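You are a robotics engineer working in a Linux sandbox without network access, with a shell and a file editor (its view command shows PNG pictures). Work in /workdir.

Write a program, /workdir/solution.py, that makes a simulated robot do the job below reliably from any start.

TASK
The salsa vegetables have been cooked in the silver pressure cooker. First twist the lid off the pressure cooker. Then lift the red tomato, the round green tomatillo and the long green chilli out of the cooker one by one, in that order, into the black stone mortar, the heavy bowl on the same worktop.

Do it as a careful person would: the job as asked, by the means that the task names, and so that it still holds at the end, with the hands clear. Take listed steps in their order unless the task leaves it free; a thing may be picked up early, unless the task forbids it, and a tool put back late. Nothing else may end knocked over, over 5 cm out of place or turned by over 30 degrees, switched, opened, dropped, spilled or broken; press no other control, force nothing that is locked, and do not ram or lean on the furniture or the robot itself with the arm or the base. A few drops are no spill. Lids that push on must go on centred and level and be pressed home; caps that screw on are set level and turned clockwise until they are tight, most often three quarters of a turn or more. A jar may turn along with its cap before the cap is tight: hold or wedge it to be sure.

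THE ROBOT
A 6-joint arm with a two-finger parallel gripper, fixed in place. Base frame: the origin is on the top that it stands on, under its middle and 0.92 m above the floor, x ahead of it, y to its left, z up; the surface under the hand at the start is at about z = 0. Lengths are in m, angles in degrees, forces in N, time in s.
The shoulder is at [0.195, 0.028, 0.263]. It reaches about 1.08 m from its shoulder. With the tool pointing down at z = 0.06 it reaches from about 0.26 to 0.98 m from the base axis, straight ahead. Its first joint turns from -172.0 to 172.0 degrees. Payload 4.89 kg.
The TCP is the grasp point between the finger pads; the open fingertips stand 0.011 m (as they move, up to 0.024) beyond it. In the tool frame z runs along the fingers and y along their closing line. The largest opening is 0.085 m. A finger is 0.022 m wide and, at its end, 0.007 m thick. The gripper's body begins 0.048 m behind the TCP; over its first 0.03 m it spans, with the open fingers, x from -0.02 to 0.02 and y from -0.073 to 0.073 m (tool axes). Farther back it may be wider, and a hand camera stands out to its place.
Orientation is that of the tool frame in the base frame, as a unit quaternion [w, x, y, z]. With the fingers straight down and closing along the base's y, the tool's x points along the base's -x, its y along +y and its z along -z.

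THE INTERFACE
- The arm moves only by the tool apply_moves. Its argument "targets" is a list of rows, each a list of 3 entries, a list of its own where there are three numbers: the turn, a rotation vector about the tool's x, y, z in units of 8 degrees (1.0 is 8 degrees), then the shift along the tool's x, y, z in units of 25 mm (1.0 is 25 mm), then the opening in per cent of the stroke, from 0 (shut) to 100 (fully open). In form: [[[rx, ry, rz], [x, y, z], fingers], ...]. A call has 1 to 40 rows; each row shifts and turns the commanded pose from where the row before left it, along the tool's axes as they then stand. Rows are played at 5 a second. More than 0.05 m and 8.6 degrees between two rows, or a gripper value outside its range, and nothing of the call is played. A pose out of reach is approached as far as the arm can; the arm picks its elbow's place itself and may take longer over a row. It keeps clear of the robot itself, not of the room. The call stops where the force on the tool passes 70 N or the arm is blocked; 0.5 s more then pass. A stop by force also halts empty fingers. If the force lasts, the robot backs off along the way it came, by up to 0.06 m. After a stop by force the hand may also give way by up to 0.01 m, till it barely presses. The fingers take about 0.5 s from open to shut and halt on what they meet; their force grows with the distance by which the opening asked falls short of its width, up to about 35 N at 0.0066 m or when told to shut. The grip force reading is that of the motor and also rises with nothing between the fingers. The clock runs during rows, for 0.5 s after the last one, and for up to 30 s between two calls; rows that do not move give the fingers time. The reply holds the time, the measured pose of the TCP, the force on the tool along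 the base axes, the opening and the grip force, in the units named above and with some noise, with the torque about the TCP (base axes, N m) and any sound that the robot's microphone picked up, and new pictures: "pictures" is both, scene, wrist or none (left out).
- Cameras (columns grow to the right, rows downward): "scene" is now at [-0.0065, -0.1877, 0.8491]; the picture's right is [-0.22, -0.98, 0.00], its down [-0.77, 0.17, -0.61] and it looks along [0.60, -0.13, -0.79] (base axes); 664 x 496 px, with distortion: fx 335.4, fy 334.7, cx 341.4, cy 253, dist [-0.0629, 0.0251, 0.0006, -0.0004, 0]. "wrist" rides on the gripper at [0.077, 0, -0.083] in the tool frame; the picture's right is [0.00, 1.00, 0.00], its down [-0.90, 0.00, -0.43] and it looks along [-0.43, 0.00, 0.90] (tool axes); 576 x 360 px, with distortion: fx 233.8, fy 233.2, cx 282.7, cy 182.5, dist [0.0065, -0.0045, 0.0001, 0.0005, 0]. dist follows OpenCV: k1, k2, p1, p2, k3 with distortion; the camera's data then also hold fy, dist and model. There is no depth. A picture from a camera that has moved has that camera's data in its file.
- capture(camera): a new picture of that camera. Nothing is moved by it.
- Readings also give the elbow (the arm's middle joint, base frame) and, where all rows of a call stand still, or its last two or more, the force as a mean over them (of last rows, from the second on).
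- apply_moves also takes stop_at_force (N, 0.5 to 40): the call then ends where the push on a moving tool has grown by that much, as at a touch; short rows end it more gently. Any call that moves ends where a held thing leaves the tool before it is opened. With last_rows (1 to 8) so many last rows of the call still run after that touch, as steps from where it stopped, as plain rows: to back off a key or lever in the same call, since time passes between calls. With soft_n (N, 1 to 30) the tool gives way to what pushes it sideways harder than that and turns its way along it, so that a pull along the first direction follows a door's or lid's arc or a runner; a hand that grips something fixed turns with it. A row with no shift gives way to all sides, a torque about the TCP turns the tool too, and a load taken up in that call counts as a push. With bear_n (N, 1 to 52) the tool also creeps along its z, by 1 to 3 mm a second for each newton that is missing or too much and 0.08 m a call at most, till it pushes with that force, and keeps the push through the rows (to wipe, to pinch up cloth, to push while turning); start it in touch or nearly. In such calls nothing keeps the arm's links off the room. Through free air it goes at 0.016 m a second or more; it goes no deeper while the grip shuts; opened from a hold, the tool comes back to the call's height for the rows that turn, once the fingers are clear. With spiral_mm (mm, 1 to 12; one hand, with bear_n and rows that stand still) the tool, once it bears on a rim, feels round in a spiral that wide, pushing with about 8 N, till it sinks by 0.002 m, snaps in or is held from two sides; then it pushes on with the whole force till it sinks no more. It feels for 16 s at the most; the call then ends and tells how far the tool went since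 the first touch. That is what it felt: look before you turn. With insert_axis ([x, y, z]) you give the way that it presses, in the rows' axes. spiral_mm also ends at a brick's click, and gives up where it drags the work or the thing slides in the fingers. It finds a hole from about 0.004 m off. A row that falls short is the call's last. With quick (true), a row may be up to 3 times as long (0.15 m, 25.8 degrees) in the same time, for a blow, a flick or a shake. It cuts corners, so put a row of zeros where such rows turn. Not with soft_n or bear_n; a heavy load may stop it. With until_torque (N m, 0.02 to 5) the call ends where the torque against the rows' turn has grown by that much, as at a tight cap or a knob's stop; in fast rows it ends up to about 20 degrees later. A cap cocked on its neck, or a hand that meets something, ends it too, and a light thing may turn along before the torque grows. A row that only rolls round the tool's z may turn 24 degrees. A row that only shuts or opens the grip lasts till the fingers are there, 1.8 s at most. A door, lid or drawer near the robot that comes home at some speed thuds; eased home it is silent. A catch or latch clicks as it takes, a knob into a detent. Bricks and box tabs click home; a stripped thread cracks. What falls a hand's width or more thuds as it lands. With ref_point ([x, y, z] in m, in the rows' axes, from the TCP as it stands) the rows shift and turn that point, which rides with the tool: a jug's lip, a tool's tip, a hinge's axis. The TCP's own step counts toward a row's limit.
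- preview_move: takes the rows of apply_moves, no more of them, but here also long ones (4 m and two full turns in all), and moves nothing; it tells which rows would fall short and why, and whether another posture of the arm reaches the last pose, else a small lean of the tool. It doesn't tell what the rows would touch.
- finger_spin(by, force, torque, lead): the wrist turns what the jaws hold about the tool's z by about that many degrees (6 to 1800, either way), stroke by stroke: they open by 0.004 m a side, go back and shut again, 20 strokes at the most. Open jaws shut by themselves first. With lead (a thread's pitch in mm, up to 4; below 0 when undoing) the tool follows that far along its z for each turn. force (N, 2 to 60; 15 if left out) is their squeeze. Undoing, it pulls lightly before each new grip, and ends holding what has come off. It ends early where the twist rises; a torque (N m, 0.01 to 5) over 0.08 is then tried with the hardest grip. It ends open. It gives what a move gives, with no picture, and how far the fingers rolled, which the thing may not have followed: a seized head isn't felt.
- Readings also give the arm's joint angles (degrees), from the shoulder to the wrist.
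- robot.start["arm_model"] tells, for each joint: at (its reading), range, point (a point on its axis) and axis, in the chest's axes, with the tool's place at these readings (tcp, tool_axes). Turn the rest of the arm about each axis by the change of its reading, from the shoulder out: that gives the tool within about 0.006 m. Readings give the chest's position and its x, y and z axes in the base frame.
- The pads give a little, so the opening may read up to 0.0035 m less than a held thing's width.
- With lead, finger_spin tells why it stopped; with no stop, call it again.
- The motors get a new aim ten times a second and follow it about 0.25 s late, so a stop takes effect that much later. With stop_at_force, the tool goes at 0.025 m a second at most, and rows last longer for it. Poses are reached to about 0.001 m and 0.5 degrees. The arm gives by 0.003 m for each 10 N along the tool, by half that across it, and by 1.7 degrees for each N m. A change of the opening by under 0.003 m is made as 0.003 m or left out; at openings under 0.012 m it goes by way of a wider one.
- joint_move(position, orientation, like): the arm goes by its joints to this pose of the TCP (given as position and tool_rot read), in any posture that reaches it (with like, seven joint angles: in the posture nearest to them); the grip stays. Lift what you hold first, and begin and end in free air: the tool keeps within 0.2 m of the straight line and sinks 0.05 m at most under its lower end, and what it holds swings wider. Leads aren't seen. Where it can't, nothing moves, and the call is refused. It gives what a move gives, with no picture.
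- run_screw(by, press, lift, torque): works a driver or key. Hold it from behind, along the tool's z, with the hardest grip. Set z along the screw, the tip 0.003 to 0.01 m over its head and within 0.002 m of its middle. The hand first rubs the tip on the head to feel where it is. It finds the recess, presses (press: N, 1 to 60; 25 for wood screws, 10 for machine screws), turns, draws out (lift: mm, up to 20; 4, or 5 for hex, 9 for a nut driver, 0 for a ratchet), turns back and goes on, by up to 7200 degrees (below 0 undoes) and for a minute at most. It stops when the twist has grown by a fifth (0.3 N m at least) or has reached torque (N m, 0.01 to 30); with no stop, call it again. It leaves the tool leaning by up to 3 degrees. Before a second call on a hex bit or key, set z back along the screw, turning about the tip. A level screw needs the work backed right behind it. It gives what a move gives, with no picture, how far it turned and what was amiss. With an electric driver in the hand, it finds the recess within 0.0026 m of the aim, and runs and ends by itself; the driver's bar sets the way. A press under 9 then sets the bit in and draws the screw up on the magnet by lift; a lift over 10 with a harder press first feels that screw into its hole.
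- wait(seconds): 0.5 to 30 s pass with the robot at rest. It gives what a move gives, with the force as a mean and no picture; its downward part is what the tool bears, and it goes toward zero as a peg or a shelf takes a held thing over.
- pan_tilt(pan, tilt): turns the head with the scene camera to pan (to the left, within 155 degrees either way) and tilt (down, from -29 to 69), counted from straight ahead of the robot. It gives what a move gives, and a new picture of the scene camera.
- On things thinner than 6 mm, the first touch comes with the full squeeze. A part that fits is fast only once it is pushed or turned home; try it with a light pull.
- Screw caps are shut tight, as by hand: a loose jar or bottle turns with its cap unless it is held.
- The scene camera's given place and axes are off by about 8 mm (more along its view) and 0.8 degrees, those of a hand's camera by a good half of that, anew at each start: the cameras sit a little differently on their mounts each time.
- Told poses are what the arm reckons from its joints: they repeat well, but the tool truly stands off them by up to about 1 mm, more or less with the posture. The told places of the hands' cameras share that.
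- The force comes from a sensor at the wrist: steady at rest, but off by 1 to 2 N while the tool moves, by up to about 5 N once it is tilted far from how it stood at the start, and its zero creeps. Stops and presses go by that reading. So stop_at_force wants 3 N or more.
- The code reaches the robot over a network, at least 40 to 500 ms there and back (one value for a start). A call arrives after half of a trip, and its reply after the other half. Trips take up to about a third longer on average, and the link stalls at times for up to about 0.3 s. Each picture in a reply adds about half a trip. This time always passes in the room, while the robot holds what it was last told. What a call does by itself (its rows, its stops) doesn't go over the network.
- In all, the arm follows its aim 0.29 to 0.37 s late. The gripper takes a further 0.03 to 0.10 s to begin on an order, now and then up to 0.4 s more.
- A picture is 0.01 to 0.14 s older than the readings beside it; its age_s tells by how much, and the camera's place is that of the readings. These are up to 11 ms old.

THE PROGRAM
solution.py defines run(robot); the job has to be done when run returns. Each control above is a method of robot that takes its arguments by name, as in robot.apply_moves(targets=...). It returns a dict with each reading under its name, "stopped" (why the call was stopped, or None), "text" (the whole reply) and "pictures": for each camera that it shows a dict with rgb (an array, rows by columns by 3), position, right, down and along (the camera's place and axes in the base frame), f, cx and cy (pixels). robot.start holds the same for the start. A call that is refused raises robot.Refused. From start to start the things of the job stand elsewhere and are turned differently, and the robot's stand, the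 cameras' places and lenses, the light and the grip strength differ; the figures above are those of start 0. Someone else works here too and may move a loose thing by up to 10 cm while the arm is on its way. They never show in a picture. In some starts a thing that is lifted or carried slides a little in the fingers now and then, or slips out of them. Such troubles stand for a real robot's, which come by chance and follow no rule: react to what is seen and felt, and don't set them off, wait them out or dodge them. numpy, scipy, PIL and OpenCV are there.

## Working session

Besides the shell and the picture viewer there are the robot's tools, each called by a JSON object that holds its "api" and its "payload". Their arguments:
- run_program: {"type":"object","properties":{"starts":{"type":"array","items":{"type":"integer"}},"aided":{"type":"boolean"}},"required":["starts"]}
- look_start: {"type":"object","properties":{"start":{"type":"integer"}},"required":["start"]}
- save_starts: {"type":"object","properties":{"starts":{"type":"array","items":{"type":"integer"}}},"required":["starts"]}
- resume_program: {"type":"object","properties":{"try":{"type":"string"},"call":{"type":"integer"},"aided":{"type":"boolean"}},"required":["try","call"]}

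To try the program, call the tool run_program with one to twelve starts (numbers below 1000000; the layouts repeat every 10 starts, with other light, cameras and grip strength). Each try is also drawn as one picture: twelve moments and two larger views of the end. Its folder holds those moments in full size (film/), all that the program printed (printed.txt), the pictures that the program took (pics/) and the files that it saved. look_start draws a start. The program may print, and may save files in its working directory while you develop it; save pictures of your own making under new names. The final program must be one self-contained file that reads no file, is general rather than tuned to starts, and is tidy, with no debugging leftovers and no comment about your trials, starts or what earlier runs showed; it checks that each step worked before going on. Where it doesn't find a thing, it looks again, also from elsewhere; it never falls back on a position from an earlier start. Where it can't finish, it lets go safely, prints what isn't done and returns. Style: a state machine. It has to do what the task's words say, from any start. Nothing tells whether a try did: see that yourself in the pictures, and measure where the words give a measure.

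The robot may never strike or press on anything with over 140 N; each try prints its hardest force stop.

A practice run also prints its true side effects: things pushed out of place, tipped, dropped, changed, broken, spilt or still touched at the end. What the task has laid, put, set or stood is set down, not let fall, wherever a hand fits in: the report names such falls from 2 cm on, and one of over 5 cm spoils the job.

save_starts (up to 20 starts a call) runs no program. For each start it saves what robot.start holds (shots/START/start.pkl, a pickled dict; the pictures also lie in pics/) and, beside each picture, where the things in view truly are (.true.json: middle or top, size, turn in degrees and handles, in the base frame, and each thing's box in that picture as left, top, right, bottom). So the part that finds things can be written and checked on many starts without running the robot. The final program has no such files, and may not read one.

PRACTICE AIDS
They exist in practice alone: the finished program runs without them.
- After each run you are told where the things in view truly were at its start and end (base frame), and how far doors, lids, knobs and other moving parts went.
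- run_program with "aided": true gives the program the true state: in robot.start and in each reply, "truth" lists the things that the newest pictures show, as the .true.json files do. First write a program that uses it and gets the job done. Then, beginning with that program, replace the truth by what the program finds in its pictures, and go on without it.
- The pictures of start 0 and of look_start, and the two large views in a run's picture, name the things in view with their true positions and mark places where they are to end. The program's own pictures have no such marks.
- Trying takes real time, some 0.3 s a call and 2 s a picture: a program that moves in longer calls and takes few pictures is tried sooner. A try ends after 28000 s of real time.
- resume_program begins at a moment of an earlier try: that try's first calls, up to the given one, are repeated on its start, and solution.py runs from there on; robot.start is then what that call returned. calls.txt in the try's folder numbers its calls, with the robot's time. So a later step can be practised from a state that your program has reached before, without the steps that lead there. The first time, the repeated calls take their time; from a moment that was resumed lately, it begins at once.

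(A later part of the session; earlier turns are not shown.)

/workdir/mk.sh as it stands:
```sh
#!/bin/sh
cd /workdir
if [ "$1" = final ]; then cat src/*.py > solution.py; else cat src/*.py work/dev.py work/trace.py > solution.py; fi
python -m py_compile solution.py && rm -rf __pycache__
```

```bash
cd /workdir; cat src/40_plan.py src/50_job.py
```

```text
# ---------------------------------------------------------------- planning

LEANS = np.array([(pitch, roll) for pitch in range(-40, 41, 5) for roll in range(-24, 25, 3)])
LEANED_HANDS = np.array([hand_down(0.0, pitch, roll) for pitch, roll in LEANS])


@dataclass
class Grasp:
    position: np.ndarray
    rot: np.ndarray
    opening: float
    span: float


@dataclass
class Load:
    """A vegetable in the fingers: how far beyond the TCP its middle is, and how it is turned."""
    kind: Kind
    depth: float
    by_ends: bool

    @property
    def spine(self):
        """Points along its axis in the tool frame."""
        axis = heading(90.0 * self.by_ends) * (self.kind.length - self.kind.width)
        return self.depth * UP + np.outer([-0.5, 0.0, 0.5], axis)

    @property
    def outline(self):
        half = self.kind.width / 2
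        return (self.spine[:, None] + box(-half, half, half, -half, half) * 0.8).reshape(-1, 3)

    def tcp_height(self, floor):
        return floor + self.kind.height / 2 + self.depth


def plan_grasp(arm, piece, floor, obstacles):
    """The grasp that best combines room for the hand, a deep hold and little lean."""
    kind, options = piece.kind, []
    if kind.length == kind.width:
        ways = [(skew, kind.width, 0.0) for skew in range(0, 180, 15)]
    else:
        ways = [(skew, kind.width + 0.00025 * abs(skew), 0.0001 * abs(skew))
                for skew in (-30, -15, 0, 15, 30)]
        if kind.length + 0.012 < STROKE:
            ways.append((90, kind.length, 0.002))
    for skew, span, drawback in ways:
        opening = min(1.15 * span + 0.010, STROKE)
        points, closed = (hand_points(width) @ LEANED_HANDS.transpose(0, 2, 1)
                          for width in (opening, span - BITE))
        lowest = piece.centre[2] + np.hstack([points, closed])[..., 2].min(axis=1)
        back = np.maximum((floor + 0.0005 - lowest) / -LEANED_HANDS[:, 2, 2],
                          fingertip_reach(span) - 0.014)
        shallow = np.maximum(0.010 - (fingertip_reach(span) - back), 0.0)
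        for yaw in (piece.angle + skew, piece.angle + skew + 180.0):
            spin = turn(yaw * UP)
            rots = spin @ LEANED_HANDS
            positions = piece.centre - back[:, None] * rots[:, :, 2]
            room = clearance(positions[:, None] + points @ spin.T, obstacles)
            merit = (np.minimum(room, 0.007) - 0.5 * shallow - drawback
                     - 0.00005 * np.abs(LEANS).sum(axis=1))
            options += [(merit[i], Grasp(positions[i], rots[i], opening, span))
                        for i in np.flatnonzero(room > -0.004)]
    options.sort(key=lambda option: -option[0])
    for _, grasp in options[:600]:
        if all(arm.reaches(level(grasp.position, z), grasp.rot)
               for z in (grasp.position[2], CARRY_Z)):
            return grasp
    raise Setback(f"there is no room to grip the {kind.name}")


def plan_set_down(arm, load, mortar, others):
    """The lowest pose that lays the load at the side of the mortar, close to the others.

    The hand stays upright with its camera towards the robot, away from what stands beyond.
    """
    obstacles = [vessel(mortar, MORTAR_WALL)] + [other.obstacle for other in others]
    spots = Grid(mortar, 0.048, 0.006).flat
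    spots = spots[apart(spots, mortar) < 0.05]
    liking = 0.08 * apart(spots, mortar) - 0.02 * sum(apart(spots, o.centre) for o in others)
    hand = hand_points(min(arm.width + 0.010, STROKE))
    hand = hand[hand[:, 2] > -0.07]
    yaws = [yaw for yaw in bearing(mortar) + np.arange(-70.0, 71.0, 10.0)
            if all(arm.reaches(level(mortar, z), hand_down(yaw)) for z in (MORTAR_FLOOR, CARRY_Z))]
    if not yaws:
        raise Setback("the mortar is out of reach")
    for z in load.tcp_height(MORTAR_FLOOR) + np.arange(0.003, 0.05, 0.005):
        options = []
        for yaw in yaws:
            tcps, rot = spots[:, None] + z * UP, hand_down(yaw)
            room = np.minimum(clearance(tcps + hand @ rot.T, obstacles),
                              clearance(tcps + load.spine @ rot.T, obstacles) - load.kind.width / 2)
            merit = np.minimum(room, 0.003) + liking * (room > 0.0)
            best = np.argmax(merit)
            options.append((merit[best], room[best], tcps[best, 0], rot))
        _, room, position, rot = max(options, key=lambda option: option[0])
        if room > 0.0:
            break
    return position, rot


def plan_lid_rooms(arm, grid, bare, passable, cooker, handle):
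    """Up to three places for the lid, as (place, handle direction), nearby and roomy ones first.

    The lid must land on `bare` worktop and cross only what is `passable` on its way.
    """
    def margins(mask):
        return ndimage.distance_transform_edt(np.pad(mask, 1))[1:-1, 1:-1] * grid.step

    def margin(distances, spots, angle):
        bar = np.outer(np.linspace(LID_RADIUS, HANDLE_END, 6), heading(angle))
        return np.minimum(grid.read(distances, spots) - LID_RADIUS,
                          grid.read(distances, spots[:, None] + bar).min(axis=1) - HANDLE_WIDTH / 2)

    landing, crossing = margins(bare), margins(passable)
    spots = grid.flat[::4, ::4].reshape(-1, 3)
    spots = spots[(grid.read(landing, spots) > LID_RADIUS)
                  & (apart(spots, cooker) > POT_RADIUS + LID_RADIUS + 0.05)]
    options, rooms = [], []
    for swing in range(-90, 91, 15):
        spare = np.min([margin(landing, spots, handle + swing)]
                       + [margin(crossing, cooker + k * (spots - cooker), handle + k * swing)
                          for k in np.arange(0.2, 1.0, 0.1)], axis=0)
        cost = apart(spots, cooker) + 0.001 * abs(swing) - 3.0 * np.minimum(spare, 0.06)
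        options += [(cost[i], spots[i], handle + swing) for i in np.flatnonzero(spare > 0.025)]
    for _, spot, angle in sorted(options, key=lambda option: option[0]):
        if (len(rooms) < 3 and all(apart(spot, other) > 0.07 for other, _ in rooms)
                and all(arm.reaches(level(spot, z), hand_down(angle)) for z in (0.04, TRAVEL_Z))):
            rooms.append((spot, angle))
    return rooms


def pinch_pose(cooker, pot_handle, gap, roll, back=0.0):
    """The hand astride both handles, which stand `gap` apart, and leaning by `roll`."""
    angle = pot_handle + 0.6 * gap
    rot = hand_down(angle, roll=roll)
    between = cooker + PINCH_RADIUS * heading(angle) + (LID_HANDLE_Z + POT_HANDLE_Z) / 2 * UP
    return between + (0.003 - back) * rot[:, 2], rot


def pinched_gap(roll):
    """The angle between the handles once leaning jaws have lined them up along the fingers."""
    return np.degrees((LID_HANDLE_Z - POT_HANDLE_Z) * np.tan(np.radians(roll)) / PINCH_RADIUS)


# ---------------------------------------------------------------- the job

# Wide views as (target, camera height, yaw). The yaws vary for the sake of the calibration.
SURVEY_VIEWS = [(reach * heading(angle), WIDE_VIEW, angle + swing) for reach, angle, swing in
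                ((0.62, -40.0, -15.0), (0.55, -15.0, 45.0), (0.70, 12.0, 0.0), (0.60, -12.0, -35.0))]
FURTHER_VIEWS = [(reach * heading(angle), WIDE_VIEW, angle) for reach, angle in
                 ((0.78, -30.0), (0.45, -30.0), (0.60, -65.0), (0.45, 15.0), (0.65, 40.0))]

# Stands for the lid as the thing in the hand.
LID = object()


class Job:
    """The state machine: each state is a method that acts, checks and returns the next state."""

    def __init__(self, robot):
        self.robot = robot
        self.arm = Arm(robot)
        self.eye = Eye(robot, self.arm)
        self.wide_pictures = []
        self.white = None
        self.cooker = self.mortar = None
        self.lid_handle = self.pot_handle = None
        self.gap_needed = RELEASE_GAP
        self.lid_rooms = []
        self.lid_off = False
        self.held = None
        self.waiting, self.in_mortar = list(VEGETABLES), {}

    def run(self):
        state, visits = self.survey, Counter()
        try:
            while state is not None:
                step = state.__name__, len(self.waiting)
                visits[step] += 1
                if visits[step] > 14:
                    raise CannotFinish(f"the step '{step[0]}' keeps failing")
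                try:
                    state = state()
                except (Setback, self.robot.Refused) as setback:
                    print(f"Setback in '{step[0]}': {setback}.")
                    state = self.withdraw
            print("Done: the lid is off and the tomato, tomatillo and chilli are in the mortar.")
        except CannotFinish as reason:
            self.let_go()
            left = ["take the lid off"] * (not self.lid_off)
            left += [f"put the {kind.name} into the mortar" for kind in self.waiting]
            print(f"Stopped, because {reason}. Not done: {', '.join(left)}.")

    # ---- looking

    def centre_on(self, finder, name, near, other, yaw):
        """Find a vessel, from further off if need be; returns its place and a close picture."""
        views = [(near, CLOSE_VIEW, yaw), (near, WIDE_VIEW, yaw + 35.0),
                 (near, WIDE_VIEW, yaw - 35.0)] + SURVEY_VIEWS + FURTHER_VIEWS
        for target, height, facing in views:
            for _ in range(3):
                picture = self.eye.look(target, height, facing)
                centre = finder(picture, other)
                if centre is None:
                    break
                if height == CLOSE_VIEW and apart(centre, target) < 0.03:
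                    return centre, picture
                target, height, facing = centre, CLOSE_VIEW, yaw
        raise CannotFinish(f"the {name} is not to be found")

    def survey(self):
        """Look over the worktop, calibrate the camera and find the cooker and the mortar."""
        self.arm.rise(TRAVEL_Z + 0.1)
        for views in [SURVEY_VIEWS] + [[view] for view in FURTHER_VIEWS]:
            self.wide_pictures += [self.eye.look(*view) for view in views]
            mount = calibrate(self.wide_pictures)
            if mount is None:
                continue
            self.eye.mount = mount
            for picture in self.wide_pictures:
                picture.set_mount(mount)
                mortar = find_mortar(picture, None)
                if mortar is not None:
                    stone = stone_colour(picture, mortar)
                    self.mortar, self.white = mortar, stone - stone.mean()
            for picture in self.wide_pictures if self.mortar is not None else []:
                self.cooker = find_cooker(picture, self.mortar)
                if self.cooker is not None:
                    return self.inspect_cooker
        raise CannotFinish("the cooker and the mortar are not both to be found")

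    # ---- the lid

    def inspect_cooker(self):
        """See how far the lid is turned, and choose what to do about it."""
        yaw = (bearing(self.cooker) if self.lid_handle is None
               else (self.lid_handle + self.pot_handle) / 2)
        self.cooker, picture = self.centre_on(find_cooker, "cooker", self.cooker, self.mortar, yaw)
        if find_open_pot(picture, self.mortar) is not None:
            self.lid_off = True
            return self.fetch
        self.lid_handle, self.pot_handle = find_handles(picture, self.cooker)
        gap = self.lid_handle - self.pot_handle
        if gap >= self.gap_needed:
            return self.lift_lid if self.lid_rooms else self.find_lid_room
        return self.pinch_handles if gap < pinched_gap(PINCH_ROLLS[-1]) - 7.0 else self.twist_lid

    def pinch_handles(self):
        """Shut the jaws on both handles and lean the hand over, which shears them apart."""
        arm, gap = self.arm, self.lid_handle - self.pot_handle
        rolls = [roll for roll in PINCH_ROLLS if pinched_gap(roll) >= gap]

        def pose(gap, roll, back=0.0):
            return pinch_pose(self.cooker, self.pot_handle, gap, roll, back)

        arm.grip = 85.0
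        arm.move(*pose(gap, rolls[0], 0.15))
        arm.move(*pose(gap, rolls[0], 0.10))
        if arm.feel(pose(gap, rolls[0])[0], 8.0, step=0.005):
            raise Setback("the fingers met something before they were round the handles")
        arm.set_fingers(0.0, rows=3, pressing=True)
        if not 0.022 < arm.width < 0.055:
            raise Setback("the handles are not between the fingers")
        for _ in range(3):
            rolls = [roll for roll in rolls if roll > np.degrees(np.arccos(-arm.aim[1][2, 2])) + 1]
            stopped = arm.follow([pose(pinched_gap(roll), roll) for roll in rolls], pressing=True)
            if not stopped or "left the tool" not in stopped:
                break
        arm.set_fingers(0.064, rows=3, pressing=True)
        arm.move(arm.aim[0] - 0.04 * arm.aim[1][:, 2], step=0.02)
        arm.move(level(arm.aim[0], TRAVEL_Z), hand_down(self.lid_handle))
        return self.inspect_cooker

    def twist_lid(self):
        """Bear on the dome with spread fingers, which holds the pot fast, and turn the lid."""
        arm = self.arm
        still_to_go = self.gap_needed + 14.0 - (self.lid_handle - self.pot_handle)
        arm.grip = 100.0
        arm.move(level(self.cooker, KNOB_TOP + 0.05), hand_down(self.lid_handle + CLEAR_OF_VALVE))
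        touched = (arm.feel(level(self.cooker, ON_DOME_Z + 0.012), 5.0, step=0.005)
                   or arm.feel(level(self.cooker, ON_DOME_Z - 0.012), 4.0, step=0.002))
        if not touched or abs(arm.position[2] - ON_DOME_Z) > 0.007:
            raise Setback("the fingers did not land on the lid's dome")
        arm.follow([arm.aim] * 8, bear_n=50.0)
        position, rot = arm.aim
        arm.follow([(position, turn(angle * UP) @ rot)
                    for angle in np.arange(2.0, still_to_go + 1.0, 2.0)], bear_n=50.0)
        arm.rise(arm.position[2] + 0.04, step=0.01)
        return self.inspect_cooker

    def find_lid_room(self):
        """Choose bare worktop for the lid, and confirm it in a fresh picture."""
        grid, pictures = Grid(self.cooker, 0.65, 0.003), self.wide_pictures
        bare = np.any([bare_worktop(grid, picture, pictures[i + 1:])
                       for i, picture in enumerate(pictures[:-1])], axis=0)
        passable = bare | (apart(grid.flat, self.cooker) < LID_RADIUS + 0.07)
        for angle in (self.pot_handle, self.lid_handle):
            handle = rod(self.cooker + HANDLE_END / 2 * heading(angle), angle, HANDLE_END, 0.0)
            passable |= handle(grid.flat) < 0.06

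        def rooms(bare):
            return plan_lid_rooms(self.arm, grid, bare, passable, self.cooker, self.lid_handle)

        views = [(spot + 0.05 * heading(angle), WIDE_VIEW, angle) for spot, angle in rooms(bare)]
        for view in views + SURVEY_VIEWS + FURTHER_VIEWS:
            picture = self.eye.look(*view)
            bare = bare_worktop(grid, picture, pictures)
            passable |= bare
            self.lid_rooms = rooms(bare)
            if self.lid_rooms:
                return self.inspect_cooker
            pictures.append(picture)
        raise CannotFinish("there is no room on the worktop for the lid")

    def lift_lid(self):
        """Take the lid by its knob, after a small trial lift that shows whether it is free."""
        arm, knob = self.arm, level(self.cooker, KNOB_TOP + 0.001)
        arm.grip = 65.0
        arm.move(knob + 0.05 * UP, hand_down(self.lid_handle))
        if arm.feel(knob, 5.0, step=0.005):
            raise Setback("the fingers met something above the knob")
        unloaded = arm.rest()[2]
        arm.set_fingers(0.0, rows=4)
        if abs(arm.width - KNOB_WIDTH) > 0.006:
            raise Setback("the knob is not between the fingers")
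        arm.move(knob + 0.009 * UP, step=0.002)
        if unloaded - arm.rest()[2] > 1.7 * LID_WEIGHT:
            arm.move(knob, step=0.002)
            self.gap_needed = self.lid_handle - self.pot_handle + 4.0
            raise Setback("the lid is still locked")
        self.held, self.gap_needed = LID, -np.inf
        return self.lay_lid_down

    def lay_lid_down(self):
        """Carry the lid to the first of its places; a further try takes the next one."""
        spot, angle = self.lid_rooms[0]
        resting = KNOB_TOP - POT_RIM
        self.carry(level(self.arm.aim[0], KNOB_TOP + 0.045), step=0.01)
        self.carry(level(spot, KNOB_TOP + 0.045), hand_down(angle))
        self.lid_rooms.append(self.lid_rooms.pop(0))
        self.set_down(level(spot, resting), 0.025, LID_WEIGHT + 2.0)
        return self.inspect_cooker

    # ---- holding things

    def check_hold(self):
        """Take up slack if the held thing has slid, and give it up if it is gone."""
        arm = self.arm
        if self.held is LID:
            holding = arm.width > KNOB_WIDTH / 2
        else:
            if arm.squeeze < SLACK_GRIP:
                arm.rest()
            for _ in range(2):
                if arm.squeeze < SLACK_GRIP:
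                    arm.set_fingers(arm.grip / 100.0 * STROKE - 0.0032)
            holding = arm.squeeze >= SLACK_GRIP
        if not holding:
            self.held = None
            raise Setback("the load slipped out of the fingers")

    def carry(self, goal, rot=None, step=0.02):
        for _ in range(4):
            stopped = self.arm.follow(self.arm.line(goal, rot, step, spin=6.0))
            self.check_hold()
            if not stopped:
                return
            if "left the tool" not in stopped:
                break
        raise Setback("the load was stopped on its way")

    def set_down(self, goal, highest, force):
        """Lower the load until it rests, at most `highest` above `goal`, and let go of it."""
        arm = self.arm
        touched = (arm.feel(goal + (highest + 0.005) * UP, force + 2.0, step=0.005)
                   or arm.feel(goal - 0.012 * UP, force, step=0.002))
        self.check_hold()
        if not touched or arm.position[2] > goal[2] + highest:
            raise Setback("the load did not come to rest where it should")
        arm.set_fingers(arm.width + 0.010)
        self.held = None
        arm.rise(arm.aim[0][2] + 0.05, step=0.008)

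    def grip_gently(self, kind, span):
        """Close just so far that the vegetable pushes back.

        The jaws make no small steps, so each tighter try begins from a wider opening.
        """
        arm, opening = self.arm, span - BITE
        while opening > 0.55 * kind.width:
            arm.set_fingers(opening)
            if arm.squeeze >= FIRM_GRIP:
                return
            opening = min(arm.width - 0.0024, opening - 0.0008)
            arm.set_fingers(opening + 0.008)
        raise Setback(f"the {kind.name} is not between the fingers")

    # ---- the vegetables

    def fetch(self):
        """Look into the pot for the next vegetable and lift it out."""
        kind = self.waiting[0]
        for swing in (0.0, 40.0):
            self.cooker, picture = self.centre_on(find_open_pot, "open pot", self.cooker,
                                                  self.mortar, bearing(self.cooker) + swing)
            pieces = find_pieces(picture, self.white, self.cooker, POT_WALL[0][0], POT_FLOOR)
            if kind in pieces:
                return self.pick(pieces, POT_FLOOR, [vessel(self.cooker, POT_WALL)])
        return self.search_worktop

    def search_worktop(self):
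        """The next vegetable is in neither vessel: look for it on the worktop."""
        kind = self.waiting[0]
        between = [(point, CLOSE_VIEW, bearing(point))
                   for point in np.linspace(self.cooker, self.mortar, 4)]
        for target, height, yaw in between + SURVEY_VIEWS + FURTHER_VIEWS:
            pieces = find_pieces(self.eye.look(target, height, yaw), self.white, target, 0.4, 0.0)
            if kind not in pieces:
                continue
            near = level(pieces[kind].centre)
            pieces = find_pieces(self.eye.look(near, CLOSE_VIEW, bearing(near)),
                                 self.white, near, 0.1, 0.0)
            if kind in pieces and apart(near, self.mortar) < MORTAR_RADIUS:
                return self.check_mortar
            if kind in pieces and apart(near, self.cooker) > POT_RADIUS:
                return self.pick(pieces, 0.0, [drum(self.cooker, POT_RADIUS, POT_RIM),
                                               drum(self.mortar, MORTAR_RADIUS, MORTAR_RIM)])
        raise CannotFinish(f"the {kind.name} is not to be found")

    def pick(self, pieces, floor, obstacles):
        arm, kind = self.arm, self.waiting[0]
        obstacles += [piece.obstacle for piece in pieces.values() if piece.kind != kind]
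        grasp = plan_grasp(arm, pieces[kind], floor, obstacles)
        arm.grip = 100.0 * grasp.opening / STROKE
        arm.move(level(grasp.position, CARRY_Z + 0.04), grasp.rot)
        arm.move(level(grasp.position, POT_RIM + 0.05))
        if (arm.feel(grasp.position + 0.012 * UP, 6.0, step=0.005)
                or arm.feel(grasp.position, 4.0, step=0.002)):
            if arm.position[2] > grasp.position[2] + 0.005:
                raise Setback(f"the hand met something on its way down to the {kind.name}")
            arm.rise(arm.position[2] + 0.0025)
        self.grip_gently(kind, grasp.span)
        self.held = Load(kind, float(np.linalg.norm(arm.position - pieces[kind].centre)),
                         by_ends=arm.width > (kind.length + kind.width) / 2)
        self.carry(arm.aim[0] + 0.03 * UP, step=0.006)
        return self.deliver

    def deliver(self):
        """Carry the vegetable over the mortar, look where there is room and lay it there."""
        arm, load = self.arm, self.held
        self.carry(level(arm.aim[0], max(CARRY_Z, arm.aim[0][2])))
        for z in (CARRY_Z, CARRY_Z, CARRY_Z + 0.1, CARRY_Z + 0.1, CARRY_Z + 0.15, CARRY_Z):
            yaw = bearing(self.mortar)
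            self.carry(level(self.mortar, z) + 0.015 * heading(yaw), hand_down(yaw))
            picture = self.eye.picture()
            picture.hide(arm.position + load.outline @ arm.rot.T)
            mortar = find_mortar(picture, self.cooker, least=0.3)
            if mortar is not None:
                shift, self.mortar = apart(mortar, self.mortar), mortar
                if shift < 0.01:
                    break
                self.in_mortar = {}
        else:
            raise Setback("the mortar is not below the hand")
        others = {**self.pieces_in_mortar(picture), **self.in_mortar}
        others.pop(load.kind, None)
        spot, rot = plan_set_down(arm, load, self.mortar, list(others.values()))
        self.carry(level(spot, CARRY_Z - 0.03), rot)
        self.carry(level(spot, load.tcp_height(MORTAR_RIM + 0.03)))
        self.set_down(level(spot, load.tcp_height(MORTAR_FLOOR)), 0.049, 3.0)
        return self.check_mortar

    def pieces_in_mortar(self, picture):
        return find_pieces(picture, self.white, self.mortar, MORTAR_RADIUS, MORTAR_FLOOR)

    def check_mortar(self):
        """See which vegetables lie in the mortar."""
        self.in_mortar = {}
        for swing in (0.0, 40.0):
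            self.mortar, picture = self.centre_on(find_mortar, "mortar", self.mortar, self.cooker,
                                                  bearing(self.mortar) + swing)
            self.in_mortar.update(self.pieces_in_mortar(picture))
            if all(kind in self.in_mortar or kind in self.waiting[1:] for kind in VEGETABLES):
                break
        self.waiting = [kind for kind in VEGETABLES if kind not in self.in_mortar]
        return self.fetch if self.waiting else None

    # ---- when something has gone wrong

    def withdraw(self):
        """Go on with a load, or get the empty hand clear and start again from looking."""
        arm = self.arm
        if self.held is not None:
            return self.lay_lid_down if self.held is LID else self.deliver
        if arm.aim[0][2] < CARRY_Z:
            if arm.squeeze > SLACK_GRIP:
                arm.set_fingers(arm.width + 0.02)
            if apart(arm.position, self.cooker) > POT_RADIUS and arm.rot[2, 2] > -0.95:
                arm.move(arm.aim[0] - 0.03 * arm.aim[1][:, 2], step=0.01)
            arm.rise(CARRY_Z, step=0.015)
        if self.cooker is None or self.mortar is None:
            return self.survey
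        return self.check_mortar if self.lid_off else self.inspect_cooker

    def let_go(self):
        """Set any load down where it is, and lift the hand clear."""
        arm = self.arm
        try:
            if self.held is not None:
                arm.feel(level(arm.aim[0], 0.015), 3.0)
            arm.set_fingers(arm.width + 0.012)
            arm.rise(TRAVEL_Z, step=0.015)
        except (Setback, self.robot.Refused) as setback:
            print(f"The hand could not be lifted clear: {setback}.")


def run(robot):
    Job(robot).run()
```

```bash
cd /workdir; cat work/dev.py work/trace.py work/h.py work/tags.py; ./mk.sh; ls runs | tail -20
```

```text
# ---- dev wrapper
import pickle as _pk
_tr=open('trace.txt','w')
def T(*a): print(*a,file=_tr); _tr.flush()
class Spy:
    def __init__(s, robot):
        s.r=robot; s.start=dict(robot.start); s.Refused=robot.Refused; s.log=[]; s.last=robot.start; s.truth={}; s.tag=''; s.n=0
        s.note(robot.start)
    def note(s,rep):
        if 'position' in rep: s.last=rep
        for t in rep.get('truth') or []: s.truth[t['name']]=t
        if rep.get('pictures') and 'wrist' in rep['pictures']:
            s.log.append(dict(s.last,pictures=rep['pictures'],truth=rep.get('truth'),tag=s.tag))
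        return rep
    def __getattr__(s,n):
        f=getattr(s.r,n)
        def g(**k):
            rep=s.note(f(**k)); s.n+=1
            if n!='capture':
                rows=k.get('targets')
                T('     #%d %s'%(s.n,n[:5]),'rows %d g %.1f'%(len(rows),rows[-1][2]*0.85) if rows else '',{a:b for a,b in k.items() if a!='targets'} or '',
                  *[rep.get(x) for x in ('clock','position','ft_force','width','grip_force')],(rep.get('stopped') or '')[:45],rep.get('sound') or rep.get('sounds') or '')
            return rep
        return g
    def show(s,tag=''):
        l=s.last; T('  ',tag,*[l.get(k) for k in ('clock','position','ft_force','width','grip_force')])
    def save(s): _pk.dump(s.log,open('log.pkl','wb'))

_Job=Job
def run(robot):
    import traceback, functools
    r=Spy(robot); job=Job(r)
    for n in 'survey inspect_cooker pinch_handles twist_lid find_lid_room lift_lid lay_lid_down fetch search_worktop deliver check_mortar withdraw'.split():
        def wrapit(f,n=n):
            @functools.wraps(f)
            def g():
                r.tag=n; T('>',n,r.last.get('clock'))
                out=f()
                if n=='inspect_cooker' and job.lid_handle is not None: T('   cooker',job.cooker.round(4),'lid %.1f pot %.1f gap %.1f'%(job.lid_handle,job.pot_handle,job.lid_handle-job.pot_handle))
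                if n=='find_lid_room': T('   room',[(p.round(3).tolist(),round(a)) for p,a in job.lid_rooms])
                return out
            return g
        setattr(job,n,wrapit(getattr(job,n)))
    g=globals()
    def spy(name,fmt):
        f=g[name]
        def w(*a):
            o=f(*a); T('   ',name,fmt(o,a)); return o
        g[name]=w
    spy('plan_grasp',lambda o,a:(a[1].kind.name,a[1].centre.round(4).tolist(),round(a[1].angle),o.position.round(4).tolist(),[np.round(x).tolist() for x in lean_and_yaw(o.rot)],o.opening,round(float(clearance(o.position+hand_points(o.opening)@o.rot.T,a[3])),4)))
    spy('plan_set_down',lambda o,a:((o[0]-a[2]).round(3).tolist(),round(lean_and_yaw(o[1])[1]),[x.kind.name for x in a[3]]))
    sd=job.set_down; ff=job.arm.feel
    def feel(*a,**k):
        o=ff(*a,**k); r.show('feel %s'%o); return o
    job.arm.feel=feel
    gg=job.grip_gently
    def grip(*k):
        o=gg(*k); r.show('grip %s'%o); return o
    job.grip_gently=grip
    try: job.run()
    finally: r.save(); _pk.dump(job.eye.mount,open('mount.pkl','wb'))
import sys, glob, pickle, time, json, numpy as np, cv2
from scipy.spatial.transform import Rotation
def load():
    src=''.join(open(f).read() for f in sorted(glob.glob('/workdir/src/*.py')))
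    import types; m=types.ModuleType('sol'); sys.modules['sol']=m; exec(compile(src,'sol','exec'),m.__dict__); return m
S=load()
np.set_printoptions(precision=4,suppress=True,linewidth=170)
class FakeArm:
    def __init__(s,l):
        w,x,y,z=l['tool_rot']; s.position=np.array(l['position']); s.rot=Rotation.from_quat([x,y,z,w]).as_matrix(); s.width=l['width']
def getlog(d,n=3,mount=None):
    log=[l for l in pickle.load(open(d+'/log.pkl','rb')) if 'wrist' in l['pictures'] and l.get('tag')!='']
    for l in log: l['pic']=S.Picture(l['pictures']['wrist'],FakeArm(l),np.zeros(6))
    if mount is None: mount=S.calibrate([l['pic'] for l in log[:n]])
    for l in log: l['pic'].set_mount(mount)
    return log,mount
def truth(l,name):
    for t in l['truth'] or []:
        if t['name']==name: return t
def axis(t,off):
    h=t['yaw']-90; return S.level(t['centre'])-off*S.heading(h),h
NAMES={'tomato':'plum tomato','tomatillo':'tomatillo','chilli':'jalapeno chilli'}
def mm(v): return None if v is None else np.round(np.array(v)[:2]*1e3,1).tolist()
import sys,pickle,cv2,numpy as np
out,cols,sc,tags=sys.argv[1],int(sys.argv[2]),float(sys.argv[3]),sys.argv[4].split(',')
ims=[]
for d in sys.argv[5:]:
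    for l in pickle.load(open(d+'/log.pkl','rb')):
        if l.get('tag') in tags:
            im=cv2.resize(l['pictures']['wrist']['rgb'],None,fx=sc,fy=sc,interpolation=cv2.INTER_AREA).copy()
            cv2.putText(im,d[5:]+' '+l['tag'],(3,12),0,0.4,(255,255,0),1); ims.append(im)
while len(ims)%cols: ims.append(0*ims[0])
cv2.imwrite(out,np.vstack([np.hstack(ims[i:i+cols]) for i in range(0,len(ims),cols)])[:,:,::-1])
028_start9
029_start9
030_start9
031_start5
032_start12
033_start12
034_start9
035_start9
036_start9
037_start9
038_start12
039_start9
040_start9
041_start9
042_start9
043_start12
044_start9
045_start9
046_start9
047_start9
```

{"api": "run_program", "payload": {"starts": [9,20,21], "aided": false}}

```text
start 9: the program ran to its end; ended at 265 s after 109 calls; force stops 0; side effects: none; picture: runs/048_start9/film.png
truly, at the start (base frame, m): pressure cooker middle [0.534, -0.491, 0.075], turned 45.0 degrees; lava stone mortar middle [0.796, 0.107, 0.05], turned -42.0 degrees; pressure cooker lid middle [0.53, -0.488, 0.178], turned 45.0 degrees
truly, at the end (base frame, m): pressure cooker middle [0.532, -0.49, 0.075], turned 40.0 degrees; plum tomato middle [0.763, 0.125, 0.067], turned -85.0 degrees; lava stone mortar middle [0.796, 0.107, 0.05], turned -43.0 degrees; tomatillo middle [0.828, 0.092, 0.064], turned 84.0 degrees; jalapeno chilli middle [0.822, 0.138, 0.057], turned 137.0 degrees; tortilla press lid middle [0.885, 0.009, 0.143], turned to 112.0 degrees (shut 0.0, open 112.0); serrano chilli middle [0.941, 0.191, 0.008], turned 61.0 degrees; serrano chilli middle [0.964, 0.167, 0.008], turned 53.0 degrees; stone pestle middle [0.629, 0.205, 0.052], turned 45.0 degrees; tongs middle [0.742, -0.056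, 0.015], turned 135.0 degrees; tortilla press middle [0.979, -0.088, 0.025], turned 45.0 degrees
truly, parts that move: tortilla press lid turns from 0 (shut) to 112 (open) degrees: 112 at the start, 112 to 112 on the way, 112 at the end
Setback in 'deliver': the load slipped out of the fingers.
Done: the lid is off and the tomato, tomatillo and chilli are in the mortar.

start 20: the program ran to its end; ended at 287 s after 111 calls; force stops 0; side effects: tomatillo was dropped, not set down; picture: runs/048_start20/film.png
truly, at the start (base frame, m): pressure cooker middle [0.534, -0.491, 0.075], turned 45.0 degrees; lava stone mortar middle [0.793, 0.122, 0.05], turned -45.0 degrees; pressure cooker lid middle [0.53, -0.488, 0.178], turned 45.0 degrees
truly, at the end (base frame, m): pressure cooker middle [0.532, -0.493, 0.075], turned 44.0 degrees; plum tomato middle [0.758, 0.14, 0.067], turned -119.0 degrees; lava stone mortar middle [0.793, 0.122, 0.05], turned -45.0 degrees; tomatillo middle [0.829, 0.152, 0.065], turned 158.0 degrees; jalapeno chilli middle [0.802, 0.099, 0.057], turned -168.0 degrees; tortilla press lid middle [0.885, 0.009, 0.143], turned to 112.0 degrees (shut 0.0, open 112.0); serrano chilli middle [0.941, 0.191, 0.008], turned 61.0 degrees; serrano chilli middle [0.964, 0.167, 0.008], turned 53.0 degrees; stone pestle middle [0.629, 0.205, 0.052], turned 45.0 degrees; tongs middle [0.742, -0.056, 0.015], turned 135.0 degrees; tortilla press middle [0.979, -0.088, 0.025], turned 45.0 degrees
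truly, parts that move: tortilla press lid turns from 0 (shut) to 112 (open) degrees: 112 at the start, 112 to 112 on the way, 112 at the end
Setback in 'deliver': the load slipped out of the fingers.
Done: the lid is off and the tomato, tomatillo and chilli are in the mortar.

start 21: the program ran to its end; ended at 274 s after 113 calls; force stops 0; side effects: none; picture: runs/048_start21/film.png
truly, at the start (base frame, m): pressure cooker middle [0.569, -0.527, 0.075], turned 45.0 degrees; lava stone mortar middle [0.808, 0.083, 0.05], turned 46.0 degrees; pressure cooker lid middle [0.565, -0.523, 0.178], turned 45.0 degrees
truly, at the end (base frame, m): pressure cooker middle [0.567, -0.53, 0.075], turned 45.0 degrees; plum tomato middle [0.818, 0.052, 0.067], turned -160.0 degrees; lava stone mortar middle [0.808, 0.083, 0.05], turned 46.0 degrees; tomatillo middle [0.796, 0.107, 0.064], turned 35.0 degrees; jalapeno chilli middle [0.839, 0.103, 0.057], turned 117.0 degrees; tortilla press lid middle [0.921, -0.026, 0.143], turned to 112.0 degrees (shut 0.0, open 112.0); stone pestle middle [0.665, 0.17, 0.052], turned 45.0 degrees; serrano chilli middle [0.977, 0.155, 0.008], turned 61.0 degrees; serrano chilli middle [1.0, 0.131, 0.008], turned 53.0 degrees; tongs middle [0.777, -0.091, 0.015], turned 135.0 degrees; tortilla press middle [1.014, -0.123, 0.025], turned 45.0 degrees
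truly, parts that move: tortilla press lid turns from 0 (shut) to 112 (open) degrees: 112 at the start, 112 to 112 on the way, 112 at the end
Done: the lid is off and the tomato, tomatillo and chilli are in the mortar.
```

```bash
cd /workdir; for s in 9 20; do echo == $s; sed -n '/> fetch/,$p' runs/048_start$s/trace.txt | cut -c1-210; done
```

```text
== 9
> fetch 110.6
     #51 apply rows 4 g 85.0  112.6 [0.5292, -0.4715, 0.352] [0.9, 0.3, -0.4] 0.0853 0.1  
    plan_grasp ('tomato', [0.4558, -0.4001, 0.029], 45, [0.456, -0.4003, 0.0304], [[7.0, 7.0, -0.0], 135.0], 0.085, 0.0076)
     #53 apply rows 26 g 85.0  119.2 [0.4551, -0.4007, 0.2993] [0.3, 0.1, 0.1] 0.0853 0.1  
     #54 apply rows 5 g 85.0  121.0 [0.4554, -0.4001, 0.1995] [1.0, 0.2, 0.5] 0.0853 0.0  
     #55 apply rows 32 g 85.0 {'stop_at_force': 6.0} 128.1 [0.4567, -0.4006, 0.0399] [0.6, 0.6, 0.5] 0.0853 0.0  
   feel False 128.1 [0.4567, -0.4006, 0.0399] [0.6, 0.6, 0.5] 0.0853 0.0
     #56 apply rows 5 g 85.0 {'stop_at_force': 4.0} 129.9 [0.4559, -0.4006, 0.0305] [0.9, 0.1, 0.6] 0.0853 0.1  
   feel False 129.9 [0.4559, -0.4006, 0.0305] [0.9, 0.1, 0.6] 0.0853 0.1
     #57 apply rows 2 g 67.8  131.3 [0.4559, -0.401, 0.0314] [0.1, 0.8, 3.6] 0.0688 5.1  
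   grip None 131.3 [0.4559, -0.401, 0.0314] [0.1, 0.8, 3.6] 0.0688 5.1
     #58 apply rows 5 g 67.8  133.1 [0.4556, -0.4005, 0.0597] [0.1, -0.2, -1.1] 0.0685 4.4  
> deliver 133.1
     #59 apply rows 10 g 67.8  135.9 [0.4559, -0.4002, 0.2602] [0.2, -0.6, -1.3] 0.068 3.6  
     #60 apply rows 40 g 67.8  144.7 [0.8016, 0.0966, 0.2593] [0.2, -0.7, 0.0] 0.068 3.2  
     #61 apply rows 1 g 67.8  145.7 [0.8109, 0.1087, 0.2602] [0.2, -0.8, 0.1] 0.0668 0.0  
     #62 wait  {'seconds': 0.5} 146.8 [0.8107, 0.1088, 0.2593] [0.3, -0.1, 0.6] 0.0668 0.1  
     #63 apply rows 2 g 64.6  148.0 [0.8107, 0.1088, 0.2593] [0.3, -0.2, 0.4] 0.064 0.1  
     #64 apply rows 2 g 61.4  149.2 [0.8107, 0.1088, 0.2593] [0.4, -0.2, 0.4] 0.0607 0.1  
> withdraw 149.2
> check_mortar 149.2
     #65 apply rows 4 g 61.4  150.8 [0.8104, 0.1088, 0.3295] [1.2, 0.1, -0.2] 0.0607 0.0  
     #66 apply rows 3 g 85.0  152.2 [0.831, 0.112, 0.3577] [0.5, 0.0, -0.1] 0.0848 0.0  
     #67 apply rows 2 g 85.0  153.4 [0.833, 0.1097, 0.3577] [0.1, 0.0, 0.4] 0.0848 0.0  
> fetch 153.4
     #69 apply rows 23 g 85.0  159.2 [0.528, -0.4706, 0.352] [1.0, 0.4, -0.5] 0.0848 0.0  
    plan_grasp ('tomatillo', [0.4879, -0.4375, 0.026], 94, [0.4883, -0.4381, 0.0335], [[4.0, 3.0, -0.0], -56.0], 0.0629, 0.0096)
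     #71 apply rows 4 g 62.9  161.4 [0.4873, -0.4379, 0.2998] [0.9, -0.5, 0.8] 0.0628 0.0  
     #72 apply rows 5 g 62.9  163.2 [0.4873, -0.438, 0.1993] [0.8, 0.0, 0.5] 0.0628 0.0  
     #73 apply rows 31 g 62.9 {'stop_at_force': 6.0} 170.2 [0.4869, -0.4369, 0.0441] [0.1, 0.0, 1.1] 0.0628 0.1  
   feel False 170.2 [0.4869, -0.4369, 0.0441] [0.1, 0.0, 1.1] 0.0628 0.1
     #74 apply rows 6 g 62.9 {'stop_at_force': 4.0} 172.1 [0.4879, -0.4375, 0.0334] [0.0, 0.0, 0.7] 0.0628 0.1  
   feel False 172.1 [0.4879, -0.4375, 0.0334] [0.0, 0.0, 0.7] 0.0628 0.1
     #75 apply rows 2 g 41.8  173.6 [0.4879, -0.4375, 0.0339] [0.4, 0.3, 1.3] 0.0432 7.6  
   grip None 173.6 [0.4879, -0.4375, 0.0339] [0.4, 0.3, 1.3] 0.0432 7.6
     #76 apply rows 5 g 41.8  175.3 [0.4886, -0.438, 0.0644] [0.3, 0.4, -0.6] 0.0432 7.6  
> deliver 175.3
     #77 apply rows 10 g 41.8  178.1 [0.4872, -0.4375, 0.2609] [0.4, 0.3, -0.7] 0.0428 5.5  
     #78 apply rows 32 g 41.8  185.5 [0.8106, 0.1104, 0.2626] [0.7, 0.0, 0.4] 0.0425 4.4  
    plan_set_down ([0.03, -0.012, 0.075], -22, ['tomato'])
     #80 apply rows 6 g 41.8  188.0 [0.8274, 0.0942, 0.23] [0.6, 0.4, 0.4] 0.0425 4.4  
     #81 apply rows 4 g 41.8  189.6 [0.828, 0.0939, 0.1578] [0.7, 0.0, 0.0] 0.0425 4.0  
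     #82 apply rows 7 g 41.8 {'stop_at_force': 5.0} 191.8 [0.8278, 0.094, 0.1256] [0.5, 0.3, 0.4] 0.0425 3.8  
   feel False 191.8 [0.8278, 0.094, 0.1256] [0.5, 0.3, 0.4] 0.0425 3.8
     #83 apply rows 33 g 41.8 {'stop_at_force': 3.0} 198.3 [0.8276, 0.0934, 0.0724] [0.2, -0.2, 0.0] 0.0425 4.2 stopped in row 29: the force on the tool chan 
   feel True 198.3 [0.8276, 0.0934, 0.0724] [0.2, -0.2, 0.0] 0.0425 4.2
     #84 apply rows 2 g 52.5  199.7 [0.8277, 0.0934, 0.0724] [-0.1, -0.3, 0.4] 0.0525 0.2  
     #85 apply rows 8 g 52.5  202.1 [0.8279, 0.0936, 0.1223] [-0.2, -0.4, -0.1] 0.0525 0.1  
> check_mortar 202.1
     #86 apply rows 8 g 52.5  204.4 [0.8279, 0.0936, 0.3304] [0.2, 0.1, -0.7] 0.0525 0.0  
     #87 apply rows 6 g 85.0  206.4 [0.833, 0.112, 0.3583] [0.6, -0.1, -0.3] 0.0853 0.0  
> fetch 206.4
     #89 apply rows 23 g 85.0  212.2 [0.5289, -0.4706, 0.3543] [0.7, 0.5, -0.2] 0.0853 0.0  
    plan_grasp ('chilli', [0.5112, -0.4721, 0.0185], 51, [0.5077, -0.4693, 0.0351], [[-9.0, -12.0, 0.0], -129.0], 0.0376, 0.0073)
     #91 apply rows 17 g 37.6  216.9 [0.508, -0.4691, 0.3013] [0.8, 0.0, 0.9] 0.038 0.1  
     #92 apply rows 5 g 37.6  218.7 [0.5081, -0.4694, 0.2013] [0.6, 0.8, 0.3] 0.038 0.0  
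     #93 apply rows 31 g 37.6 {'stop_at_force': 6.0} 225.6 [0.508, -0.469, 0.0472] [-0.1, 0.1, 1.0] 0.038 0.1  
   feel False 225.6 [0.508, -0.469, 0.0472] [-0.1, 0.1, 1.0] 0.038 0.1
     #94 apply rows 6 g 37.6 {'stop_at_force': 4.0} 227.6 [0.5081, -0.469, 0.0359] [1.2, -0.1, 0.3] 0.038 0.1  
   feel False 227.6 [0.5081, -0.469, 0.0359] [1.2, -0.1, 0.3] 0.038 0.1
     #95 apply rows 2 g 19.8  229.2 [0.5081, -0.4691, 0.0363] [0.6, 0.2, 2.9] 0.0225 10.3  
   grip None 229.2 [0.5081, -0.4691, 0.0363] [0.6, 0.2, 2.9] 0.0225 10.3
     #96 apply rows 6 g 19.8  231.2 [0.508, -0.4688, 0.0653] [-0.1, 0.6, -0.1] 0.0225 10.3  
> deliver 231.2
     #97 apply rows 10 g 19.8  233.9 [0.5076, -0.4685, 0.2597] [0.1, -0.5, -0.2] 0.0225 10.4  
     #98 apply rows 33 g 19.8  241.3 [0.8128, 0.1093, 0.2591] [0.6, -0.4, 0.1] 0.0225 9.6  
    plan_set_down ([0.03, 0.03, 0.103], -42, ['tomato', 'tomatillo'])
     #100 apply rows 9 g 19.8  244.9 [0.8279, 0.138, 0.2289] [0.3, 0.0, -0.2] 0.0225 10.3  
     #101 apply rows 4 g 19.8  246.5 [0.8276, 0.1378, 0.1598] [0.4, -0.4, 0.1] 0.0225 9.7  
     #102 apply rows 7 g 19.8 {'stop_at_force': 5.0} 248.7 [0.8284, 0.1374, 0.128] [0.7, 0.3, 0.2] 0.022 10.2  
   feel False 248.7 [0.8284, 0.1374, 0.128] [0.7, 0.3, 0.2] 0.022 10.2
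     #103 apply rows 33 g 19.8 {'stop_at_force': 3.0} 254.6 [0.8277, 0.1375, 0.0794] [0.1, -0.4, 0.6] 0.022 10.1 stopped in row 26: the force on the tool chan 
   feel True 254.6 [0.8277, 0.1375, 0.0794] [0.1, -0.4, 0.6] 0.022 10.1
     #104 apply rows 2 g 32.0  256.0 [0.8277, 0.1368, 0.0813] [-3.4, -2.7, 4.1] 0.032 0.0  
     #105 apply rows 8 g 32.0  258.4 [0.8281, 0.1377, 0.1289] [0.3, 0.2, 0.0] 0.0325 0.1  
     #106 apply rows 2 g 32.0  259.6 [0.8279, 0.1365, 0.1318] [0.5, 0.1, 0.2] 0.0325 0.1  
> check_mortar 259.6
     #107 apply rows 8 g 32.0  261.9 [0.8272, 0.1379, 0.3299] [1.0, -0.1, -0.1] 0.0325 0.0  
     #108 apply rows 9 g 85.0  264.7 [0.8329, 0.1129, 0.3587] [0.1, 0.1, 0.0] 0.0848 0.1  
== 20
> fetch 119.9
     #51 apply rows 5 g 85.0  122.5 [0.5234, -0.479, 0.3522] [0.1, -0.2, 0.7] 0.0848 0.0  
    plan_grasp ('tomato', [0.4485, -0.408, 0.029], 47, [0.4487, -0.4082, 0.0304], [[7.0, 7.0, -0.0], 137.0], 0.085, 0.0074)
     #53 apply rows 26 g 85.0  129.6 [0.4499, -0.4086, 0.3004] [0.1, -0.8, 0.1] 0.0848 0.0  
     #54 apply rows 5 g 85.0  131.5 [0.4493, -0.4087, 0.2005] [0.2, -0.5, 0.8] 0.0848 0.1  
     #55 apply rows 32 g 85.0 {'stop_at_force': 6.0} 138.9 [0.4495, -0.4092, 0.041] [-0.1, -1.0, 0.4] 0.0848 0.1  
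   feel False 138.9 [0.4495, -0.4092, 0.041] [-0.1, -1.0, 0.4] 0.0848 0.1
     #56 apply rows 6 g 85.0 {'stop_at_force': 4.0} 141.1 [0.4492, -0.409, 0.0293] [0.5, -0.6, 0.5] 0.0848 0.0  
   feel False 141.1 [0.4492, -0.409, 0.0293] [0.5, -0.6, 0.5] 0.0848 0.0
     #57 apply rows 2 g 67.8  142.7 [0.4494, -0.409, 0.0298] [0.5, 0.0, 2.8] 0.0696 3.4  
   grip None 142.7 [0.4494, -0.409, 0.0298] [0.5, 0.0, 2.8] 0.0696 3.4
     #58 apply rows 5 g 67.8  144.7 [0.4489, -0.4094, 0.0587] [0.3, -0.3, -0.9] 0.0692 3.1  
> deliver 144.7
     #59 apply rows 11 g 67.8  147.9 [0.4491, -0.4096, 0.2599] [-0.2, -0.6, -0.9] 0.0692 2.3  
     #60 apply rows 40 g 67.8  149.9 [0.5019, -0.332, 0.26] [0.0, 0.1, -0.1] 0.0688 1.5 stopped in row 7: the held thing left the too 
     #61 apply rows 35 g 67.8  157.9 [0.8055, 0.1223, 0.2603] [-0.2, 0.1, -1.5] 0.0688 1.7  
    plan_set_down ([-0.018, 0.006, 0.072], -21, [])
     #63 apply rows 5 g 67.8  160.6 [0.7748, 0.1287, 0.2307] [0.4, -0.1, -0.3] 0.0688 2.0  
     #64 apply rows 4 g 67.8  162.3 [0.7746, 0.1287, 0.1545] [0.1, 0.2, -0.1] 0.0688 2.2  
     #65 apply rows 7 g 67.8 {'stop_at_force': 5.0} 164.7 [0.7744, 0.1288, 0.1228] [-0.3, -0.2, -0.1] 0.0688 2.1  
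   feel False 164.7 [0.7744, 0.1288, 0.1228] [-0.3, -0.2, -0.1] 0.0688 2.1
     #66 apply rows 33 g 67.8 {'stop_at_force': 3.0} 170.9 [0.7744, 0.1286, 0.0746] [-0.2, -0.7, -0.9] 0.0688 2.2 stopped in row 27: the force on the tool chan 
   feel True 170.9 [0.7744, 0.1286, 0.0746] [-0.2, -0.7, -0.9] 0.0688 2.2
     #67 apply rows 2 g 78.8  172.5 [0.7744, 0.1287, 0.0748] [-0.1, -0.8, -0.3] 0.0796 0.1  
     #68 apply rows 8 g 78.8  175.1 [0.7746, 0.1285, 0.1247] [-0.2, 0.2, 0.1] 0.0796 0.1  
> check_mortar 175.1
     #69 apply rows 8 g 78.8  177.8 [0.7741, 0.1285, 0.3293] [-0.6, -0.7, -0.1] 0.0796 0.0  
     #70 apply rows 6 g 85.0  180.1 [0.8291, 0.128, 0.3579] [-0.1, -0.6, -0.3] 0.0852 0.0  
> fetch 180.1
     #72 apply rows 24 g 85.0  186.6 [0.5242, -0.4791, 0.3509] [0.4, 0.0, 0.2] 0.0852 0.1  
     #73 apply rows 2 g 85.0  188.0 [0.5225, -0.4778, 0.3531] [-0.4, 0.0, 0.3] 0.0852 0.0  
    plan_grasp ('tomatillo', [0.483, -0.4432, 0.026], 95, [0.4834, -0.4437, 0.0335], [[4.0, 3.0, -0.0], -55.0], 0.0629, 0.0093)
     #75 apply rows 4 g 62.9  190.6 [0.4829, -0.4437, 0.3008] [0.4, -0.6, -0.3] 0.0632 0.1  
     #76 apply rows 5 g 62.9  192.6 [0.4827, -0.4438, 0.2001] [0.3, 0.4, -0.1] 0.0632 0.1  
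     #77 apply rows 31 g 62.9 {'stop_at_force': 6.0} 199.7 [0.4807, -0.4435, 0.0451] [0.2, 0.0, 0.1] 0.0632 0.1  
   feel False 199.7 [0.4807, -0.4435, 0.0451] [0.2, 0.0, 0.1] 0.0632 0.1
     #78 apply rows 6 g 62.9 {'stop_at_force': 4.0} 201.9 [0.4836, -0.4434, 0.0336] [0.0, -0.3, 0.4] 0.0632 0.1  
   feel False 201.9 [0.4836, -0.4434, 0.0336] [0.0, -0.3, 0.4] 0.0632 0.1
     #79 apply rows 2 g 41.8  203.7 [0.4835, -0.4434, 0.0332] [0.3, 0.2, 0.2] 0.0432 2.6 stopped in row 2: the held thing left the too 
   grip None 203.7 [0.4835, -0.4434, 0.0332] [0.3, 0.2, 0.2] 0.0432 2.6
     #80 apply rows 6 g 41.8  205.8 [0.4834, -0.4431, 0.0634] [-0.2, -0.3, 0.1] 0.0432 2.5  
> deliver 205.8
     #81 apply rows 10 g 41.8  208.8 [0.4832, -0.4434, 0.2607] [-0.2, -0.7, -1.2] 0.0432 1.8  
     #82 apply rows 33 g 41.8  216.4 [0.8053, 0.1247, 0.2592] [-0.5, 0.1, -0.9] 0.0428 1.6  
    plan_set_down ([0.03, -0.006, 0.074], -11, ['tomato'])
     #84 apply rows 4 g 41.8  218.8 [0.8218, 0.1166, 0.23] [-0.4, 0.2, 0.6] 0.0416 0.0 stopped in row 4: the held thing left the too 
     #85 wait  {'seconds': 0.5} 220.2 [0.8218, 0.1166, 0.2299] [-0.4, 0.0, 0.5] 0.0416 0.0  
     #86 apply rows 2 g 38.6  221.5 [0.8218, 0.1166, 0.2299] [-0.2, 0.2, 0.4] 0.0388 0.1  
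     #87 apply rows 2 g 35.4  223.0 [0.8217, 0.1166, 0.2298] [-0.4, 0.0, 0.6] 0.0356 0.0  
> withdraw 223.0
     #88 apply rows 3 g 35.4  224.5 [0.8218, 0.1169, 0.2606] [-0.1, -0.1, -0.8] 0.0356 0.0  
> check_mortar 224.5
     #89 apply rows 4 g 35.4  226.3 [0.8218, 0.1168, 0.33] [-0.5, 0.1, -0.3] 0.0356 0.1  
     #90 apply rows 5 g 85.0  228.3 [0.8284, 0.1272, 0.358] [-0.1, -1.2, 0.3] 0.0852 0.1  
> fetch 228.3
     #92 apply rows 24 g 85.0  234.8 [0.5226, -0.4787, 0.3527] [0.0, -0.8, 0.3] 0.0852 0.0  
    plan_grasp ('chilli', [0.5092, -0.4751, 0.0185], 55, [0.5055, -0.4725, 0.0351], [[-9.0, -12.0, 0.0], -125.0], 0.0376, 0.0079)
     #94 apply rows 16 g 37.6  239.7 [0.5051, -0.4722, 0.2993] [-0.7, 0.3, -1.0] 0.0376 0.0  
     #95 apply rows 5 g 37.6  241.6 [0.5055, -0.4719, 0.2001] [-0.7, -0.1, -0.2] 0.0376 0.0  
     #96 apply rows 31 g 37.6 {'stop_at_force': 6.0} 248.8 [0.5048, -0.4717, 0.0457] [-1.2, -0.3, -0.5] 0.0376 0.0  
   feel False 248.8 [0.5048, -0.4717, 0.0457] [-1.2, -0.3, -0.5] 0.0376 0.0
     #97 apply rows 6 g 37.6 {'stop_at_force': 4.0} 251.0 [0.5049, -0.4719, 0.034] [-0.4, 0.0, -0.2] 0.0376 0.1  
   feel False 251.0 [0.5049, -0.4719, 0.034] [-0.4, 0.0, -0.2] 0.0376 0.1
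     #98 apply rows 2 g 19.8  252.6 [0.5049, -0.4719, 0.0342] [0.1, 0.1, -0.9] 0.0224 9.1  
   grip None 252.6 [0.5049, -0.4719, 0.0342] [0.1, 0.1, -0.9] 0.0224 9.1
     #99 apply rows 6 g 19.8  254.9 [0.5047, -0.4718, 0.0636] [-0.4, -0.1, -1.0] 0.0224 8.9  
> deliver 254.9
     #100 apply rows 10 g 19.8  257.8 [0.5048, -0.4718, 0.2589] [-1.1, 0.0, -1.2] 0.022 7.4  
     #101 apply rows 34 g 19.8  265.6 [0.8048, 0.1236, 0.2585] [-0.5, -0.6, -0.5] 0.022 7.4  
    plan_set_down ([0.012, -0.018, 0.076], 19, ['tomato', 'tomatillo'])
     #103 apply rows 2 g 19.8  267.8 [0.8049, 0.104, 0.2285] [0.3, -0.3, -0.2] 0.022 7.4  
     #104 apply rows 4 g 19.8  269.6 [0.8054, 0.104, 0.1574] [-0.2, 0.0, 0.0] 0.0216 8.0  
     #105 apply rows 7 g 19.8 {'stop_at_force': 5.0} 272.0 [0.8045, 0.104, 0.1258] [0.0, -0.1, 0.7] 0.0216 7.7  
   feel False 272.0 [0.8045, 0.104, 0.1258] [0.0, -0.1, 0.7] 0.0216 7.7
     #106 apply rows 33 g 19.8 {'stop_at_force': 3.0} 278.3 [0.8051, 0.1039, 0.0769] [-0.1, -0.1, 0.5] 0.0216 8.0 stopped in row 27: the force on the tool chan 
   feel True 278.3 [0.8051, 0.1039, 0.0769] [-0.1, -0.1, 0.5] 0.0216 8.0
     #107 apply rows 2 g 31.6  279.9 [0.8051, 0.1039, 0.0769] [0.0, -0.1, 0.2] 0.032 0.0  
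     #108 apply rows 8 g 31.6  282.5 [0.8047, 0.1046, 0.126] [0.4, -0.2, -0.4] 0.032 0.0  
> check_mortar 282.5
     #109 apply rows 8 g 31.6  285.0 [0.8042, 0.1046, 0.3295] [0.2, -0.3, 0.2] 0.032 0.1  
     #110 apply rows 4 g 85.0  286.7 [0.8281, 0.1276, 0.3579] [0.0, -0.1, -0.3] 0.0852 0.0  
```

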